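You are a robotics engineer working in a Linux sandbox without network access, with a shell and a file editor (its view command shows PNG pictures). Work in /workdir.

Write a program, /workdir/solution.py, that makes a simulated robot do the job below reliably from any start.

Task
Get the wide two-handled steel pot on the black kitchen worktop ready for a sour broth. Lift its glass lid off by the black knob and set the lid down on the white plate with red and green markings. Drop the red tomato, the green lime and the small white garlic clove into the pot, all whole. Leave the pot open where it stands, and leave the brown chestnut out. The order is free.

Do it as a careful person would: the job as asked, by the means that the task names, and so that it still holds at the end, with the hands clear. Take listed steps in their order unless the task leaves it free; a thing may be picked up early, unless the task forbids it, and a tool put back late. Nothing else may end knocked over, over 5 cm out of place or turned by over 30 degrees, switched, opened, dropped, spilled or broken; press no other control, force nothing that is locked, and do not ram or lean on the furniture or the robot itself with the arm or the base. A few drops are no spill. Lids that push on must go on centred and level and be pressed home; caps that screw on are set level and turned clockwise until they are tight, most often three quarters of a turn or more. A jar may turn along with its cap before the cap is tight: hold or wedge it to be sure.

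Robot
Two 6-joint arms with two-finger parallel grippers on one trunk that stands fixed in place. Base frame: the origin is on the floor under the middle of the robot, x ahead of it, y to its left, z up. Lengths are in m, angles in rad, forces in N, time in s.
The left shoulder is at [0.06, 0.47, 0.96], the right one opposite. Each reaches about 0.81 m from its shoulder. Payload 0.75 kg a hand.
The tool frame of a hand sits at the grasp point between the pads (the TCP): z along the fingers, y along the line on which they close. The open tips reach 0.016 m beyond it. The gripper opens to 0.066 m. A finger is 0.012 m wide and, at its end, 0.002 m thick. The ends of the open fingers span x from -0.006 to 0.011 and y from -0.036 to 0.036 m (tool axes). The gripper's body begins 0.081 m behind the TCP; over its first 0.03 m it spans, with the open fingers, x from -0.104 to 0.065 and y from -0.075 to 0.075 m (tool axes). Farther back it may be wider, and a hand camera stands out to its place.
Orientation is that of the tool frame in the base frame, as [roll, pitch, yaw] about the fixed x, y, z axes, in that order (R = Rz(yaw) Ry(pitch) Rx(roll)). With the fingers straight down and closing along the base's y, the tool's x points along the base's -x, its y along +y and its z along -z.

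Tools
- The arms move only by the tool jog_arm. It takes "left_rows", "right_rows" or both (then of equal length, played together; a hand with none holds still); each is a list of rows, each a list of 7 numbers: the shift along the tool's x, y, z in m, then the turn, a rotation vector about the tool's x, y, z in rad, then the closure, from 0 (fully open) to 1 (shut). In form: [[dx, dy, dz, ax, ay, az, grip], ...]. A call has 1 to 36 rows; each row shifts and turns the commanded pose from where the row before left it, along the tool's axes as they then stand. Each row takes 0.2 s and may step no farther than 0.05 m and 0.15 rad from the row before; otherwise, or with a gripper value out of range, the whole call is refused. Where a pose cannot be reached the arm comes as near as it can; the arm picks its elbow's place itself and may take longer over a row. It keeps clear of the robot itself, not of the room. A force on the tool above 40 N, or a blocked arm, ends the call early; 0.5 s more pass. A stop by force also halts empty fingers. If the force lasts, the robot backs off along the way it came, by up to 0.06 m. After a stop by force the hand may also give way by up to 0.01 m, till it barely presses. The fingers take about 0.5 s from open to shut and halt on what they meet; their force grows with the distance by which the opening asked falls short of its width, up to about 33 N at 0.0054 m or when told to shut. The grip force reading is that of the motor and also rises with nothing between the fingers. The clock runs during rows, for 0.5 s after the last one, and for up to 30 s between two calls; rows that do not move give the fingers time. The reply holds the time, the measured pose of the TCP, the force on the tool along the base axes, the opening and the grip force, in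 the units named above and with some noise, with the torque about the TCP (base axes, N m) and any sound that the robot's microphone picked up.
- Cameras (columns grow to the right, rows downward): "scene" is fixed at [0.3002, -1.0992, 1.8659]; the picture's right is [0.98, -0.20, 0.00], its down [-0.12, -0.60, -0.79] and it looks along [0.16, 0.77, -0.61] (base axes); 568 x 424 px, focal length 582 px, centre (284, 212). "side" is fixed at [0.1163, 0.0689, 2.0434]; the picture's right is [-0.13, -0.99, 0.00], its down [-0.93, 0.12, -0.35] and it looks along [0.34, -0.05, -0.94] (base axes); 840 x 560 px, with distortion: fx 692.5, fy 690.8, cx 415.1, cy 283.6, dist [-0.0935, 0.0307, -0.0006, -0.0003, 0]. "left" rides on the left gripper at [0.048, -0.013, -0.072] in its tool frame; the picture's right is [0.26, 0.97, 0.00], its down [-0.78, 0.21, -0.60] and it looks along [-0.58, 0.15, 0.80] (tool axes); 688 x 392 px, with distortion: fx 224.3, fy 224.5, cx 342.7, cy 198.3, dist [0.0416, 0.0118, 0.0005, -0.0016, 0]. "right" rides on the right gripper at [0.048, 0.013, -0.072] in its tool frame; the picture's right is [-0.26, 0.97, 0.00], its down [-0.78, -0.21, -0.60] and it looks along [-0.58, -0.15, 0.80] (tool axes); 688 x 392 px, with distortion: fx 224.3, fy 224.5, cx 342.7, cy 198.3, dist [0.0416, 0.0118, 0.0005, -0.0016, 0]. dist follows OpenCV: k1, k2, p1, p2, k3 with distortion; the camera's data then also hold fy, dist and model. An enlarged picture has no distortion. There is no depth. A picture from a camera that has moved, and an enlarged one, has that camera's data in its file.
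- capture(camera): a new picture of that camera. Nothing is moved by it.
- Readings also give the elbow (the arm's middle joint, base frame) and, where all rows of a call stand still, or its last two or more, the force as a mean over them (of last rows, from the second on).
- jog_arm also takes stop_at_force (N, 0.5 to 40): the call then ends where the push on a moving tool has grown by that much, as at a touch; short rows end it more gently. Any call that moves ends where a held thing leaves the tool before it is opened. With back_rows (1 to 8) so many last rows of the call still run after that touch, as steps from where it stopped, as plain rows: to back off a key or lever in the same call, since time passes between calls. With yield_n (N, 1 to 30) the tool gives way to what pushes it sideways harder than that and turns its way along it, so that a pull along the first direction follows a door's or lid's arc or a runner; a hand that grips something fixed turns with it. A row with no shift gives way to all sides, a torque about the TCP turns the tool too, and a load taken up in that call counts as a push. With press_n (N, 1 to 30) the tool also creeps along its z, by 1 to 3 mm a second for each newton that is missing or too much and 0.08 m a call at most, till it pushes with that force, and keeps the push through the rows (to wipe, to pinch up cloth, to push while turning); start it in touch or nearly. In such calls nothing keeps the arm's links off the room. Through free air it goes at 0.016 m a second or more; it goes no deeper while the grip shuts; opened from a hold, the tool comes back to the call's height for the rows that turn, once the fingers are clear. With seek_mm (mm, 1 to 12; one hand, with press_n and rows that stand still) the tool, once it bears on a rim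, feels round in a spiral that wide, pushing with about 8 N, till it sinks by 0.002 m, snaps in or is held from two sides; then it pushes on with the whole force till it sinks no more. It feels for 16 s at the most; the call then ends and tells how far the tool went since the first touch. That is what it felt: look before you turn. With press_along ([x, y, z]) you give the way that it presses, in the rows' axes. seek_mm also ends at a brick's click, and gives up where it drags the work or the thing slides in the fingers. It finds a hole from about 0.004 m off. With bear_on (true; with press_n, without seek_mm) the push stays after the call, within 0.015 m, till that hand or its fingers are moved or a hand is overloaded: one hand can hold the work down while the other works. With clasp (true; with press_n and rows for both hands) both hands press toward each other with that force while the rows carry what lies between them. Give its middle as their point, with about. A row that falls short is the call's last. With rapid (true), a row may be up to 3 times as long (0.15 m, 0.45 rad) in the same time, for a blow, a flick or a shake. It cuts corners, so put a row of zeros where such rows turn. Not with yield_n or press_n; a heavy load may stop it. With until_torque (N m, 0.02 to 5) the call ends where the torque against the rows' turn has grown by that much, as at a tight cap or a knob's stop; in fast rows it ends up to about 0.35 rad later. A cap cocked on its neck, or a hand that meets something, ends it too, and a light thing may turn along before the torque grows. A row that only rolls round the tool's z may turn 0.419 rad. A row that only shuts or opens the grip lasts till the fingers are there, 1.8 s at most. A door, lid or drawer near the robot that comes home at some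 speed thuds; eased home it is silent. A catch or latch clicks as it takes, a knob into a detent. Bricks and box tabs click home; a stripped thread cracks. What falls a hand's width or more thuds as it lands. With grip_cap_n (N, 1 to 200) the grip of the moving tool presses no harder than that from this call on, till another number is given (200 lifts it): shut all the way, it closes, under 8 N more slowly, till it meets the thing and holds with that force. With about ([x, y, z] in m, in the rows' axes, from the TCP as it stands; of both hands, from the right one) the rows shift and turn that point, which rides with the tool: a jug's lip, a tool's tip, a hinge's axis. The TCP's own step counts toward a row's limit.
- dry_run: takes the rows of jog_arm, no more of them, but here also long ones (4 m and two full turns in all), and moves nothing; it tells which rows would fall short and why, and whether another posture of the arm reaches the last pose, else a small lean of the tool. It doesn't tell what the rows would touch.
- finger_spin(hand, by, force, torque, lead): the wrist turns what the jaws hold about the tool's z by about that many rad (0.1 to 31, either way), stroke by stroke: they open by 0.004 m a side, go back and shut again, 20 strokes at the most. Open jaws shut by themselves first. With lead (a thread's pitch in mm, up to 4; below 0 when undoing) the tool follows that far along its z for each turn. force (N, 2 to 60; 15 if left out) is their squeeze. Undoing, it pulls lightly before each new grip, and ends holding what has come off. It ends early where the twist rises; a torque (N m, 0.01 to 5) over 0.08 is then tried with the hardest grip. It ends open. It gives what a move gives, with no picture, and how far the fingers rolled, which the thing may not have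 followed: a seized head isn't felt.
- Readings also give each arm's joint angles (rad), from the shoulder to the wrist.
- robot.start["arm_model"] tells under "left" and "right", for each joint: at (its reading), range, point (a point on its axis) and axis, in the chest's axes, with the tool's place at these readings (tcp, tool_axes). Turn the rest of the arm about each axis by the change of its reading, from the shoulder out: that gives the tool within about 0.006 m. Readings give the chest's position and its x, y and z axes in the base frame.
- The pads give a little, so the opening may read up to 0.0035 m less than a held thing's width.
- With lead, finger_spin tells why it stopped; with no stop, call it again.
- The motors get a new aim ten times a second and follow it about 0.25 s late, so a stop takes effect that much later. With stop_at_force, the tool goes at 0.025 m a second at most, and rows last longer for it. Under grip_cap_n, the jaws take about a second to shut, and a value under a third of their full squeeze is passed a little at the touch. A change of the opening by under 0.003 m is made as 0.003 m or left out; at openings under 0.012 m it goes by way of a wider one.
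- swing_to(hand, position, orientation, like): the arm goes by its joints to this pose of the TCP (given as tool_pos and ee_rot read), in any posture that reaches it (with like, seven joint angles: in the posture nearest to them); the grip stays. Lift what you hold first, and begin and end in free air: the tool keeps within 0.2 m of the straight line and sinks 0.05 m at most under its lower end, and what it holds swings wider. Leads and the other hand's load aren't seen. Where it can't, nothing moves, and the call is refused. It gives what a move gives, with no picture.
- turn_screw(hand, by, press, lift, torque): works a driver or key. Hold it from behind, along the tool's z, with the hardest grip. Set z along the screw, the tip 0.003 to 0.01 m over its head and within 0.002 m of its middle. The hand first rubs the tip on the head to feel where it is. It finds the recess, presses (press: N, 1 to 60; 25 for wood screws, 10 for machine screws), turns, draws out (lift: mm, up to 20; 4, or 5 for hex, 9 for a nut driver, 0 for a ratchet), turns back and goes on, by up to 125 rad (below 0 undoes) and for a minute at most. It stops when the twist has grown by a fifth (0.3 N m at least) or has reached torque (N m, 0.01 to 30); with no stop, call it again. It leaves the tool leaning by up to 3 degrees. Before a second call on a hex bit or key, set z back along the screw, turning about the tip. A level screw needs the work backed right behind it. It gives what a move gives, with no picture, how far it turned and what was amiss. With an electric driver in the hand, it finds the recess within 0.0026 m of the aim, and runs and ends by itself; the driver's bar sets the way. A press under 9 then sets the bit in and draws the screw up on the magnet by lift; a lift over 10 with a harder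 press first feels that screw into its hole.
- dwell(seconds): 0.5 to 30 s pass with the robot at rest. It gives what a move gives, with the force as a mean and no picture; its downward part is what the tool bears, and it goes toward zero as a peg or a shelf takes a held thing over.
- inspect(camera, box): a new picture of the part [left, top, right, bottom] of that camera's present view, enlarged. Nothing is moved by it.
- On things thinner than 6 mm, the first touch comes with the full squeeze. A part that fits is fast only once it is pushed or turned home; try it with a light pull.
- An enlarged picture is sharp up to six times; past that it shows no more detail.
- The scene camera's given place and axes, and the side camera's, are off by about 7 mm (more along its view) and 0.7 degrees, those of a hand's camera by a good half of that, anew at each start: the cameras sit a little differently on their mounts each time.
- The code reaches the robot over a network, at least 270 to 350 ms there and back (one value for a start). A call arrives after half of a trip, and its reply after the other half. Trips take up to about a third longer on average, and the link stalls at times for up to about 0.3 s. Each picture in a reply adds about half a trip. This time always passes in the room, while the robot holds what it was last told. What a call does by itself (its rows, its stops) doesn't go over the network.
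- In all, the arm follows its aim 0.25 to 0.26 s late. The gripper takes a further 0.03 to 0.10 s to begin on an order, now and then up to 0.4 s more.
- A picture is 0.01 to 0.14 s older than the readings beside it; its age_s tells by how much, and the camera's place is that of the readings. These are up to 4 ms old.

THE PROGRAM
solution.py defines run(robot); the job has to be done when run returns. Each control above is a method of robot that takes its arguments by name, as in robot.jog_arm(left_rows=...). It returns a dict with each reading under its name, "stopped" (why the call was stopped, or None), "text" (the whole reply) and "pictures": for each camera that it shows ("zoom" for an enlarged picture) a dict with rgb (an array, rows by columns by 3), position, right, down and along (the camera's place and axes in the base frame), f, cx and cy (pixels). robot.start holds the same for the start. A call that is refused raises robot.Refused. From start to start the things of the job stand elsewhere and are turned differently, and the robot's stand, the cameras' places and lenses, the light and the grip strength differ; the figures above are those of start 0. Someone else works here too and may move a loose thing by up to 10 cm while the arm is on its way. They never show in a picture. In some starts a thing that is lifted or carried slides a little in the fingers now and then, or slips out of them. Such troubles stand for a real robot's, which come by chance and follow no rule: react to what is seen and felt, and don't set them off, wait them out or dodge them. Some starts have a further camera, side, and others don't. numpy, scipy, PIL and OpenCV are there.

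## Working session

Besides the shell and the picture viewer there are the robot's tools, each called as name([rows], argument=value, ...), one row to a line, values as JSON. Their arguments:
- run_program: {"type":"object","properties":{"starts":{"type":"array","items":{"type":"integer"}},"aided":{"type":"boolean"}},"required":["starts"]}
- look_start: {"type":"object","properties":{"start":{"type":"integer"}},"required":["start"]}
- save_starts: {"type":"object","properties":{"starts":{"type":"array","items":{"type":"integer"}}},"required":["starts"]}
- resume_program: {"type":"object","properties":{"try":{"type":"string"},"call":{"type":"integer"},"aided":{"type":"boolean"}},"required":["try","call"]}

Start 0 reads:
time_s: 0.0
left_tool_pos: [0.3004, 0.4696, 1.158]
left_ee_rot: [-3.14, -0.005, 3.138]
left_contact_force: [0.6, 0.7, 0.0]
left_wrist_torque: [-0.01, -0.01, -0.02]
left_gripper_width: 0.0659
left_finger_force: 0.1
left_joint angles: [0.0, -0.337, 0.0, 1.585, 0.002, 1.899, -0.003]
left_elbow: [0.0169, 0.4699, 1.2632]
right_tool_pos: [0.3005, -0.4696, 1.1582]
right_ee_rot: [-3.141, -0.007, 3.141]
right_contact_force: [0.0, -0.1, -0.6]
right_wrist_torque: [0.02, -0.04, -0.03]
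right_gripper_width: 0.0659
right_finger_force: 0.2
right_joint angles: [0.002, -0.335, 0.0, 1.585, 0.0, 1.901, 0.002]
right_elbow: [0.0171, -0.4698, 1.2632]
chest position: [-0.0, -0.0, 0.96]
chest axes: [[1.0, 0.0, 0.0], [0.0, 1.0, 0.0], [0.0, 0.0, 1.0]]
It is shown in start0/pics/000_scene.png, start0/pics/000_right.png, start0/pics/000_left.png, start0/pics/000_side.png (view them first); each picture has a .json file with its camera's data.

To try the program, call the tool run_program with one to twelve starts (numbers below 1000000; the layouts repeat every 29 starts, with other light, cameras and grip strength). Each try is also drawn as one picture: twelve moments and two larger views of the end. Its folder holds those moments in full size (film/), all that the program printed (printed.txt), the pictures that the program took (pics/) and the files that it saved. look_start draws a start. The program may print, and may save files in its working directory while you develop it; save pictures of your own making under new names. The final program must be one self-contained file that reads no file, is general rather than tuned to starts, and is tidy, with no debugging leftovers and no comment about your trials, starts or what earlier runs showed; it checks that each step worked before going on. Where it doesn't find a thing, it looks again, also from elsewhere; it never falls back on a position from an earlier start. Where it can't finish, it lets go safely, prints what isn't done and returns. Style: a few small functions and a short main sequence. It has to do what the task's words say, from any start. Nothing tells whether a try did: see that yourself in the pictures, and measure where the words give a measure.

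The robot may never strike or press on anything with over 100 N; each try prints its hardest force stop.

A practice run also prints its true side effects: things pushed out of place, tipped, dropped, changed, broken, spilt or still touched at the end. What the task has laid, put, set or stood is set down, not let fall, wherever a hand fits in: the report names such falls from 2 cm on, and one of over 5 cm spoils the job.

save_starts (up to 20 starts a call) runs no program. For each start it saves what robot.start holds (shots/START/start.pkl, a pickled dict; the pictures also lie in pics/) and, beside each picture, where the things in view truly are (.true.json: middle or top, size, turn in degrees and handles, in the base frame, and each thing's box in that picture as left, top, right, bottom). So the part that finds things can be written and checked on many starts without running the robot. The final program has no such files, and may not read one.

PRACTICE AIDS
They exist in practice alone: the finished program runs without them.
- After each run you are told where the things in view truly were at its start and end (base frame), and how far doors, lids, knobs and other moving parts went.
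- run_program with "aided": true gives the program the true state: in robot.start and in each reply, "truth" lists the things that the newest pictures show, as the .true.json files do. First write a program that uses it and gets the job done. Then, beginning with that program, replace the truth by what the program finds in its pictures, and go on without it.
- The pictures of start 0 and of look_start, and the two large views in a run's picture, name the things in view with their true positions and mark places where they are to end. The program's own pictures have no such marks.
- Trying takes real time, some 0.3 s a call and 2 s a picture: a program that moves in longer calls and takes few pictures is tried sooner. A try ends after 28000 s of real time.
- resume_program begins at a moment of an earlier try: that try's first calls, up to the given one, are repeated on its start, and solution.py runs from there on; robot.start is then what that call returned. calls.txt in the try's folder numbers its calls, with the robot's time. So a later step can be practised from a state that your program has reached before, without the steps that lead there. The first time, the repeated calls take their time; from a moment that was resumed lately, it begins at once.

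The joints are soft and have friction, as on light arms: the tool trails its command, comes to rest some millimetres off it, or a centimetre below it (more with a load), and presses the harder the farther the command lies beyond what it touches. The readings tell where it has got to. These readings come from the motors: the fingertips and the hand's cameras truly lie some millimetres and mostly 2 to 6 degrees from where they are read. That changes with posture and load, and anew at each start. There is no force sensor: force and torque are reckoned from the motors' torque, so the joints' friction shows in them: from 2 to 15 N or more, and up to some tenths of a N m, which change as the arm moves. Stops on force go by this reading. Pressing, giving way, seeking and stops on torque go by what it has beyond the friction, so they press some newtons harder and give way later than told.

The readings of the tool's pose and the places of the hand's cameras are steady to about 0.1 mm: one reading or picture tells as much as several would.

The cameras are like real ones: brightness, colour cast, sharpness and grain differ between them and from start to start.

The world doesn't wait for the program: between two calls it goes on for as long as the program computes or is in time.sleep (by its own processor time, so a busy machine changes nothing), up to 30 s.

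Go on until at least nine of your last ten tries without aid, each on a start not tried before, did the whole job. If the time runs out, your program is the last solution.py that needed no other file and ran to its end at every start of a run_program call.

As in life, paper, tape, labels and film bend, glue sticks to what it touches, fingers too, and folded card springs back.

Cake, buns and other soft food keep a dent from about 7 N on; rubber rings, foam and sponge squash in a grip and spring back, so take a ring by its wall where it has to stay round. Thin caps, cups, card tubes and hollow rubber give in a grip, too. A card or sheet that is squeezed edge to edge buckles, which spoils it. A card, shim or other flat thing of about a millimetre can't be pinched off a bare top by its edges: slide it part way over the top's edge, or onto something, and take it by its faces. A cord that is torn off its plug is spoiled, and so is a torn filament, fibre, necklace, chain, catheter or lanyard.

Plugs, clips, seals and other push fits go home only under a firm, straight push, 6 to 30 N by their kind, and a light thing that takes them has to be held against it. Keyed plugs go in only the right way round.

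```bash
cd /workdir; ls -laR . | head -50; nproc; free -g; python3 -c "import cv2, numpy, scipy, sys; print(cv2.__version__, numpy.__version__, scipy.__version__, sys.version)"; pip list 2>/dev/null
```

```text
.:
total 16
drwxr-xr-x  4 agent agent 4096 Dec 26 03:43 .
drwxr-xr-x 22 root  root  4096 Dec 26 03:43 ..
drwxr-xr-x  2 agent agent 4096 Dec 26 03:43 pics
drwxr-xr-x  3 agent agent 4096 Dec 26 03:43 start0

./pics:
total 8
drwxr-xr-x 2 agent agent 4096 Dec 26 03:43 .
drwxr-xr-x 4 agent agent 4096 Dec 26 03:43 ..

./start0:
total 12
drwxr-xr-x 3 agent agent 4096 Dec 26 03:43 .
drwxr-xr-x 4 agent agent 4096 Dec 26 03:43 ..
drwxr-xr-x 2 agent agent 4096 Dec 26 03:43 pics

./start0/pics:
total 1756
drwxr-xr-x 2 agent agent   4096 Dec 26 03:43 .
drwxr-xr-x 3 agent agent   4096 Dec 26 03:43 ..
-rw-r--r-- 1 agent agent    273 Jan  1  1970 000_left.json
-rw-r--r-- 1 agent agent 333729 Jan  1  1970 000_left.png
-rw-r--r-- 1 agent agent    278 Jan  1  1970 000_right.json
-rw-r--r-- 1 agent agent 339736 Jan  1  1970 000_right.png
-rw-r--r-- 1 agent agent    199 Jan  1  1970 000_scene.json
-rw-r--r-- 1 agent agent 448879 Jan  1  1970 000_scene.png
-rw-r--r-- 1 agent agent    279 Jan  1  1970 000_side.json
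-rw-r--r-- 1 agent agent 643352 Jan  1  1970 000_side.png
2
               total        used        free      shared  buff/cache   available
Mem:               3           0           3           0           0           3
Swap:              0           0           0
4.12.0 2.3.5 1.16.1 3.13.15 (main, Aug  5 2026, 12:25:43) [GCC 15.3.0]
```

View /workdir/start0/pics/000_scene.png

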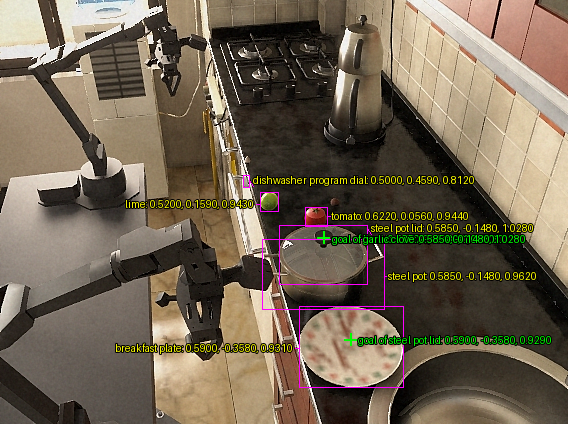

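View /workdir/start0/pics/000_side.png

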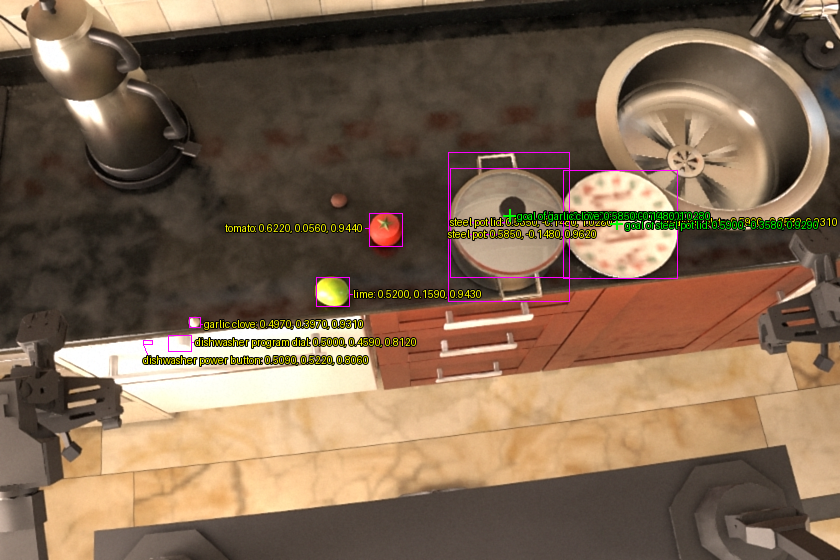

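View /workdir/start0/pics/000_left.png

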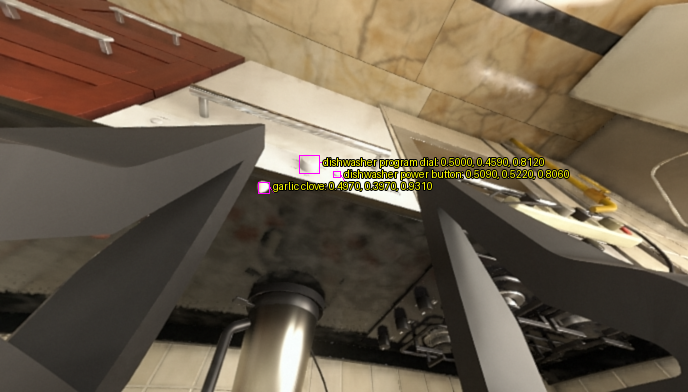

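View /workdir/start0/pics/000_right.png

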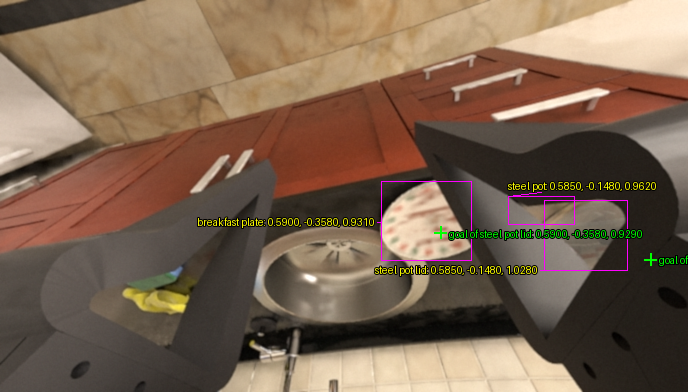

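save_starts(starts=[0,1,2,3,4,5,6,7,8,9,10,11,12,13,14,15,16,17,18,19])

```text
shots/0: start.pkl, pics/000_scene.true.json, pics/000_right.true.json, pics/000_left.true.json, pics/000_side.true.json
shots/1: start.pkl, pics/000_scene.true.json, pics/000_right.true.json, pics/000_left.true.json, pics/000_side.true.json
shots/2: start.pkl, pics/000_scene.true.json, pics/000_right.true.json, pics/000_left.true.json, pics/000_side.true.json
shots/3: start.pkl, pics/000_scene.true.json, pics/000_right.true.json, pics/000_left.true.json, pics/000_side.true.json
shots/4: start.pkl, pics/000_scene.true.json, pics/000_right.true.json, pics/000_left.true.json, pics/000_side.true.json
shots/5: start.pkl, pics/000_scene.true.json, pics/000_right.true.json, pics/000_left.true.json, pics/000_side.true.json
shots/6: start.pkl, pics/000_scene.true.json, pics/000_right.true.json, pics/000_left.true.json, pics/000_side.true.json
shots/7: start.pkl, pics/000_scene.true.json, pics/000_right.true.json, pics/000_left.true.json, pics/000_side.true.json
shots/8: start.pkl, pics/000_scene.true.json, pics/000_right.true.json, pics/000_left.true.json, pics/000_side.true.json
shots/9: start.pkl, pics/000_scene.true.json, pics/000_right.true.json, pics/000_left.true.json, pics/000_side.true.json
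shots/10: start.pkl, pics/000_scene.true.json, pics/000_right.true.json, pics/000_left.true.json, pics/000_side.true.json
shots/11: start.pkl, pics/000_scene.true.json, pics/000_right.true.json, pics/000_left.true.json, pics/000_side.true.json
shots/12: start.pkl, pics/000_scene.true.json, pics/000_right.true.json, pics/000_left.true.json, pics/000_side.true.json
shots/13: start.pkl, pics/000_scene.true.json, pics/000_right.true.json, pics/000_left.true.json, pics/000_side.true.json
shots/14: start.pkl, pics/000_scene.true.json, pics/000_right.true.json, pics/000_left.true.json, pics/000_side.true.json
shots/15: start.pkl, pics/000_scene.true.json, pics/000_right.true.json, pics/000_left.true.json, pics/000_side.true.json
shots/16: start.pkl, pics/000_scene.true.json, pics/000_right.true.json, pics/000_left.true.json, pics/000_side.true.json
shots/17: start.pkl, pics/000_scene.true.json, pics/000_right.true.json, pics/000_left.true.json, pics/000_side.true.json
shots/18: start.pkl, pics/000_scene.true.json, pics/000_right.true.json, pics/000_left.true.json, pics/000_side.true.json
shots/19: start.pkl, pics/000_scene.true.json, pics/000_right.true.json, pics/000_left.true.json, pics/000_side.true.json
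```

```bash
cd /workdir; cat start0/pics/*.json
```

```text
{"position": [0.2527, 0.4568, 1.2314], "right": [-0.2514, 0.9679, -0.0], "down": [0.7795, 0.2025, 0.5927], "along": [0.5736, 0.149, -0.8055], "f": 224.3, "cx": 342.7, "cy": 198.3, "fy": 224.5, "dist": [0.0416, 0.0118, 0.0005, -0.0016, 0], "model": "radial", "age_s": 0.024}{"position": [0.2525, -0.4564, 1.231], "right": [0.2577, 0.9662, -0.0027], "down": [0.7791, -0.2061, 0.5921], "along": [0.5715, -0.1546, -0.8059], "f": 224.3, "cx": 342.7, "cy": 198.3, "fy": 224.5, "dist": [0.0416, 0.0118, 0.0005, -0.0016, 0], "model": "radial", "age_s": 0.053}{"position": [0.3002, -1.0992, 1.8659], "right": [0.9795, -0.2016, 0.0], "down": [-0.1233, -0.5991, -0.7911], "along": [0.1595, 0.7749, -0.6116], "f": 582.5, "cx": 284.0, "cy": 212.0, "age_s": 0.059}{"position": [0.1163, 0.0689, 2.0434], "right": [-0.1298, -0.9915, 0.0], "down": [-0.9299, 0.1218, -0.3471], "along": [0.3442, -0.0451, -0.9378], "f": 692.5, "cx": 415.1, "cy": 283.6, "fy": 690.8, "dist": [-0.0935, 0.0307, -0.0006, -0.0003, 0], "model": "radial", "age_s": 0.057}
```

save_starts(starts=[20,21,22,23,24,25,26,27,28,29,30,31,32,33,34,35,36,37,38,39])

```text
shots/20: start.pkl, pics/000_scene.true.json, pics/000_right.true.json, pics/000_left.true.json, pics/000_side.true.json
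shots/21: start.pkl, pics/000_scene.true.json, pics/000_right.true.json, pics/000_left.true.json, pics/000_side.true.json
shots/22: start.pkl, pics/000_scene.true.json, pics/000_right.true.json, pics/000_left.true.json, pics/000_side.true.json
shots/23: start.pkl, pics/000_scene.true.json, pics/000_right.true.json, pics/000_left.true.json, pics/000_side.true.json
shots/24: start.pkl, pics/000_scene.true.json, pics/000_right.true.json, pics/000_left.true.json, pics/000_side.true.json
shots/25: start.pkl, pics/000_scene.true.json, pics/000_right.true.json, pics/000_left.true.json, pics/000_side.true.json
shots/26: start.pkl, pics/000_scene.true.json, pics/000_right.true.json, pics/000_left.true.json, pics/000_side.true.json
shots/27: start.pkl, pics/000_scene.true.json, pics/000_right.true.json, pics/000_left.true.json, pics/000_side.true.json
shots/28: start.pkl, pics/000_scene.true.json, pics/000_right.true.json, pics/000_left.true.json, pics/000_side.true.json
shots/29: start.pkl, pics/000_scene.true.json, pics/000_right.true.json, pics/000_left.true.json, pics/000_side.true.json
shots/30: start.pkl, pics/000_scene.true.json, pics/000_right.true.json, pics/000_left.true.json, pics/000_side.true.json
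shots/31: start.pkl, pics/000_scene.true.json, pics/000_right.true.json, pics/000_left.true.json, pics/000_side.true.json
shots/32: start.pkl, pics/000_scene.true.json, pics/000_right.true.json, pics/000_left.true.json, pics/000_side.true.json
shots/33: start.pkl, pics/000_scene.true.json, pics/000_right.true.json, pics/000_left.true.json, pics/000_side.true.json
shots/34: start.pkl, pics/000_scene.true.json, pics/000_right.true.json, pics/000_left.true.json, pics/000_side.true.json
shots/35: start.pkl, pics/000_scene.true.json, pics/000_right.true.json, pics/000_left.true.json, pics/000_side.true.json
shots/36: start.pkl, pics/000_scene.true.json, pics/000_right.true.json, pics/000_left.true.json, pics/000_side.true.json
shots/37: start.pkl, pics/000_scene.true.json, pics/000_right.true.json, pics/000_left.true.json, pics/000_side.true.json
shots/38: start.pkl, pics/000_scene.true.json, pics/000_right.true.json, pics/000_left.true.json, pics/000_side.true.json
shots/39: start.pkl, pics/000_scene.true.json, pics/000_right.true.json, pics/000_left.true.json, pics/000_side.true.json
```

```bash
cd /workdir; ls shots/0 shots/0/pics; cat shots/0/pics/000_side.true.json; echo; python3 -c "
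import pickle
d=pickle.load(open('shots/0/start.pkl','rb'))
for k,v in d.items():
    if k=='pictures':
        for c,p in v.items(): print(c,{a:(b if a!='rgb' else b.shape) for a,b in p.items()})
    else: print(k,repr(v))
"
```

```text
shots/0:
pics
start.pkl

shots/0/pics:
000_left.json
000_left.png
000_left.true.json
000_right.json
000_right.png
000_right.true.json
000_scene.json
000_scene.png
000_scene.true.json
000_side.json
000_side.png
000_side.true.json
{"time_s": 0.0, "things": [{"name": "steel pot lid", "centre": [0.585, -0.148, 1.028], "size": [0.194, 0.194, 0.058], "yaw": -90.0, "tilt": 0, "foot_top_z": [0.999, 1.057], "box": [450, 168, 569, 277]}, {"name": "breakfast plate", "centre": [0.59, -0.358, 0.931], "size": [0.21, 0.2, 0.022], "yaw": -90.0, "tilt": 0, "foot_top_z": [0.92, 0.942], "box": [563, 170, 677, 278]}, {"name": "tomato", "centre": [0.622, 0.056, 0.944], "size": [0.058, 0.058, 0.049], "yaw": -145.0, "tilt": 0, "foot_top_z": [0.92, 0.969], "box": [369, 213, 402, 246]}, {"name": "steel pot", "centre": [0.585, -0.148, 0.962], "size": [0.272, 0.19, 0.085], "yaw": 0.0, "tilt": 0, "foot_top_z": [0.92, 1.005], "box": [448, 152, 569, 301]}, {"name": "lime", "centre": [0.52, 0.159, 0.943], "size": [0.059, 0.048, 0.046], "yaw": -116.0, "tilt": 0, "foot_top_z": [0.92, 0.966], "box": [316, 277, 349, 306]}, {"name": "garlic clove", "centre": [0.497, 0.397, 0.931], "size": [0.018, 0.018, 0.022], "yaw": -63.0, "tilt": 0, "foot_top_z": [0.92, 0.942], "box": [189, 317, 200, 327]}, {"name": "dishwasher program dial", "centre": [0.5, 0.459, 0.812], "handles": [[0.497, 0.459, 0.812]], "moves": "turns", "axis": [1.0, 0.0, 0.0], "pivot": [0.511, 0.459, 0.812], "now": 0.0, "shut_open": [0.0, 240.0], "box": [168, 335, 191, 351]}, {"name": "dishwasher power button",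 "centre": [0.509, 0.522, 0.806], "handles": [[0.507, 0.522, 0.806]], "moves": "slides", "axis": [1.0, 0.0, 0.0], "now": -0.0, "shut_open": [0.0, 0.002], "box": [143, 340, 152, 344]}]}
stopped None
text 'time_s: 0.0\nleft_tool_pos: [0.3004, 0.4696, 1.158]\nleft_ee_rot: [-3.14, -0.005, 3.138]\nleft_contact_force: [0.6, 0.7, 0.0]\nleft_wrist_torque: [-0.01, -0.01, -0.02]\nleft_gripper_width: 0.0659\nleft_finger_force: 0.1\nleft_joint angles: [0.0, -0.337, 0.0, 1.585, 0.002, 1.899, -0.003]\nleft_elbow: [0.0169, 0.4699, 1.2632]\nright_tool_pos: [0.3005, -0.4696, 1.1582]\nright_ee_rot: [-3.141, -0.007, 3.141]\nright_contact_force: [0.0, -0.1, -0.6]\nright_wrist_torque: [0.02, -0.04, -0.03]\nright_gripper_width: 0.0659\nright_finger_force: 0.2\nright_joint angles: [0.002, -0.335, 0.0, 1.585, 0.0, 1.901, 0.002]\nright_elbow: [0.0171, -0.4698, 1.2632]\nchest position: [-0.0, -0.0, 0.96]\nchest axes: [[1.0, 0.0, 0.0], [0.0, 1.0, 0.0], [0.0, 0.0, 1.0]]'
time_s 0.0
left_tool_pos [0.3004, 0.4696, 1.158]
left_ee_rot [-3.14, -0.005, 3.138]
left_contact_force [0.6, 0.7, 0.0]
left_wrist_torque [-0.01, -0.01, -0.02]
left_gripper_width 0.0659
left_finger_force 0.1
left_joint angles [0.0, -0.337, 0.0, 1.585, 0.002, 1.899, -0.003]
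left_elbow [0.0169, 0.4699, 1.2632]
right_tool_pos [0.3005, -0.4696, 1.1582]
right_ee_rot [-3.141, -0.007, 3.141]
right_contact_force [0.0, -0.1, -0.6]
right_wrist_torque [0.02, -0.04, -0.03]
right_gripper_width 0.0659
right_finger_force 0.2
right_joint angles [0.002, -0.335, 0.0, 1.585, 0.0, 1.901, 0.002]
right_elbow [0.0171, -0.4698, 1.2632]
chest position [-0.0, -0.0, 0.96]
chest axes [[1.0, 0.0, 0.0], [0.0, 1.0, 0.0], [0.0, 0.0, 1.0]]
scene {'position': array([ 0.3002, -1.0992,  1.8659]), 'right': array([ 0.9795, -0.2016,  0.    ]), 'down': array([-0.1233, -0.5991, -0.7911]), 'along': array([ 0.1595,  0.7749, -0.6116]), 'f': 582.5, 'cx': 284.0, 'cy': 212.0, 'age_s': 0.059, 'rgb': (424, 568, 3)}
right {'position': array([ 0.2525, -0.4564,  1.231 ]), 'right': array([ 0.2577,  0.9662, -0.0027]), 'down': array([ 0.7791, -0.2061,  0.5921]), 'along': array([ 0.5715, -0.1546, -0.8059]), 'f': 224.3, 'cx': 342.7, 'cy': 198.3, 'fy': 224.5, 'dist': array([ 0.0416,  0.0118,  0.0005, -0.0016,  0.    ]), 'model': 'radial', 'age_s': 0.053, 'rgb': (392, 688, 3)}
left {'position': array([0.2527, 0.4568, 1.2314]), 'right': array([-0.2514,  0.9679, -0.    ]), 'down': array([0.7795, 0.2025, 0.5927]), 'along': array([ 0.5736,  0.149 , -0.8055]), 'f': 224.3, 'cx': 342.7, 'cy': 198.3, 'fy': 224.5, 'dist': array([ 0.0416,  0.0118,  0.0005, -0.0016,  0.    ]), 'model': 'radial', 'age_s': 0.024, 'rgb': (392, 688, 3)}
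side {'position': array([0.1163, 0.0689, 2.0434]), 'right': array([-0.1298, -0.9915,  0.    ]), 'down': array([-0.9299,  0.1218, -0.3471]), 'along': array([ 0.3442, -0.0451, -0.9378]), 'f': 692.5, 'cx': 415.1, 'cy': 283.6, 'fy': 690.8, 'dist': array([-0.0935,  0.0307, -0.0006, -0.0003,  0.    ]), 'model': 'radial', 'age_s': 0.057, 'rgb': (560, 840, 3)}
arm_model {'left': {'at': [0.00052, -0.33702, 0.0, 1.58546, 0.00122, 1.89944, -0.00314], 'range': [[-3.05433, 3.05433], [-1.81514, 1.22173], [0.0, 0.0], [0.03491, 3.10669], [-3.05433, 3.05433], [-1.8326, 2.19911], [-3.05433, 3.05433]], 'point': [[0.06, 0.47, -0.048], [0.06, 0.47, 0.0], [0.06, 0.47, 0.0], [0.017, 0.47, 0.3028], [0.2067, 0.4699, 0.3662], [0.3016, 0.4699, 0.3979], [0.3009, 0.4698, 0.2931]], 'axis': [[0.0, 0.0, -1.0], [0.0005, 1.0, 0.0], [0.0, 0.0, 0.0], [0.0005, 1.0, 0.0], [-0.9485, 0.0004, -0.3168], [0.0009, 1.0, -0.0012], [0.0062, 0.0012, 1.0]], 'slides': [False, False, False, False, False, False, False], 'tcp': [0.3004, 0.4696, 0.1981], 'tool_axes': [[-1.0, 0.0033, 0.0054], [0.0033, 1.0, -0.0012], [-0.0055, -0.0012, -1.0]]}, 'right': {'at': [0.00227, -0.3358, 0.0, 1.58424, -0.0007, 1.90066, 0.00175], 'range': [[-3.05433, 3.05433], [-1.81514, 1.22173], [0.0, 0.0], [0.03491, 3.10669], [-3.05433, 3.05433], [-1.8326, 2.19911], [-3.05433, 3.05433]], 'point': [[0.06, -0.47, -0.0481], [0.06, -0.47, 0.0], [0.06, -0.47, 0.0], [0.0174, -0.4701, 0.3029], [0.2071, -0.4697, 0.3662], [0.3019, -0.4695, 0.3979], [0.3012, -0.4695, 0.2932]], 'axis': [[0.0, 0.0, 1.0], [-0.0022, 1.0, 0.0], [0.0, 0.0, 0.0], [-0.0022, 1.0, 0.0], [0.9485, 0.0021, 0.3168], [-0.002, 1.0, -0.0007], [-0.0075, -0.0008, -1.0]], 'slides': [False, False, False, False, False, False, False], 'tcp': [0.3005, -0.4696, 0.1982], 'tool_axes': [[-1.0, 0.0005, 0.0067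], [0.0005, 1.0, -0.0008], [-0.0067, -0.0008, -1.0]]}}
```

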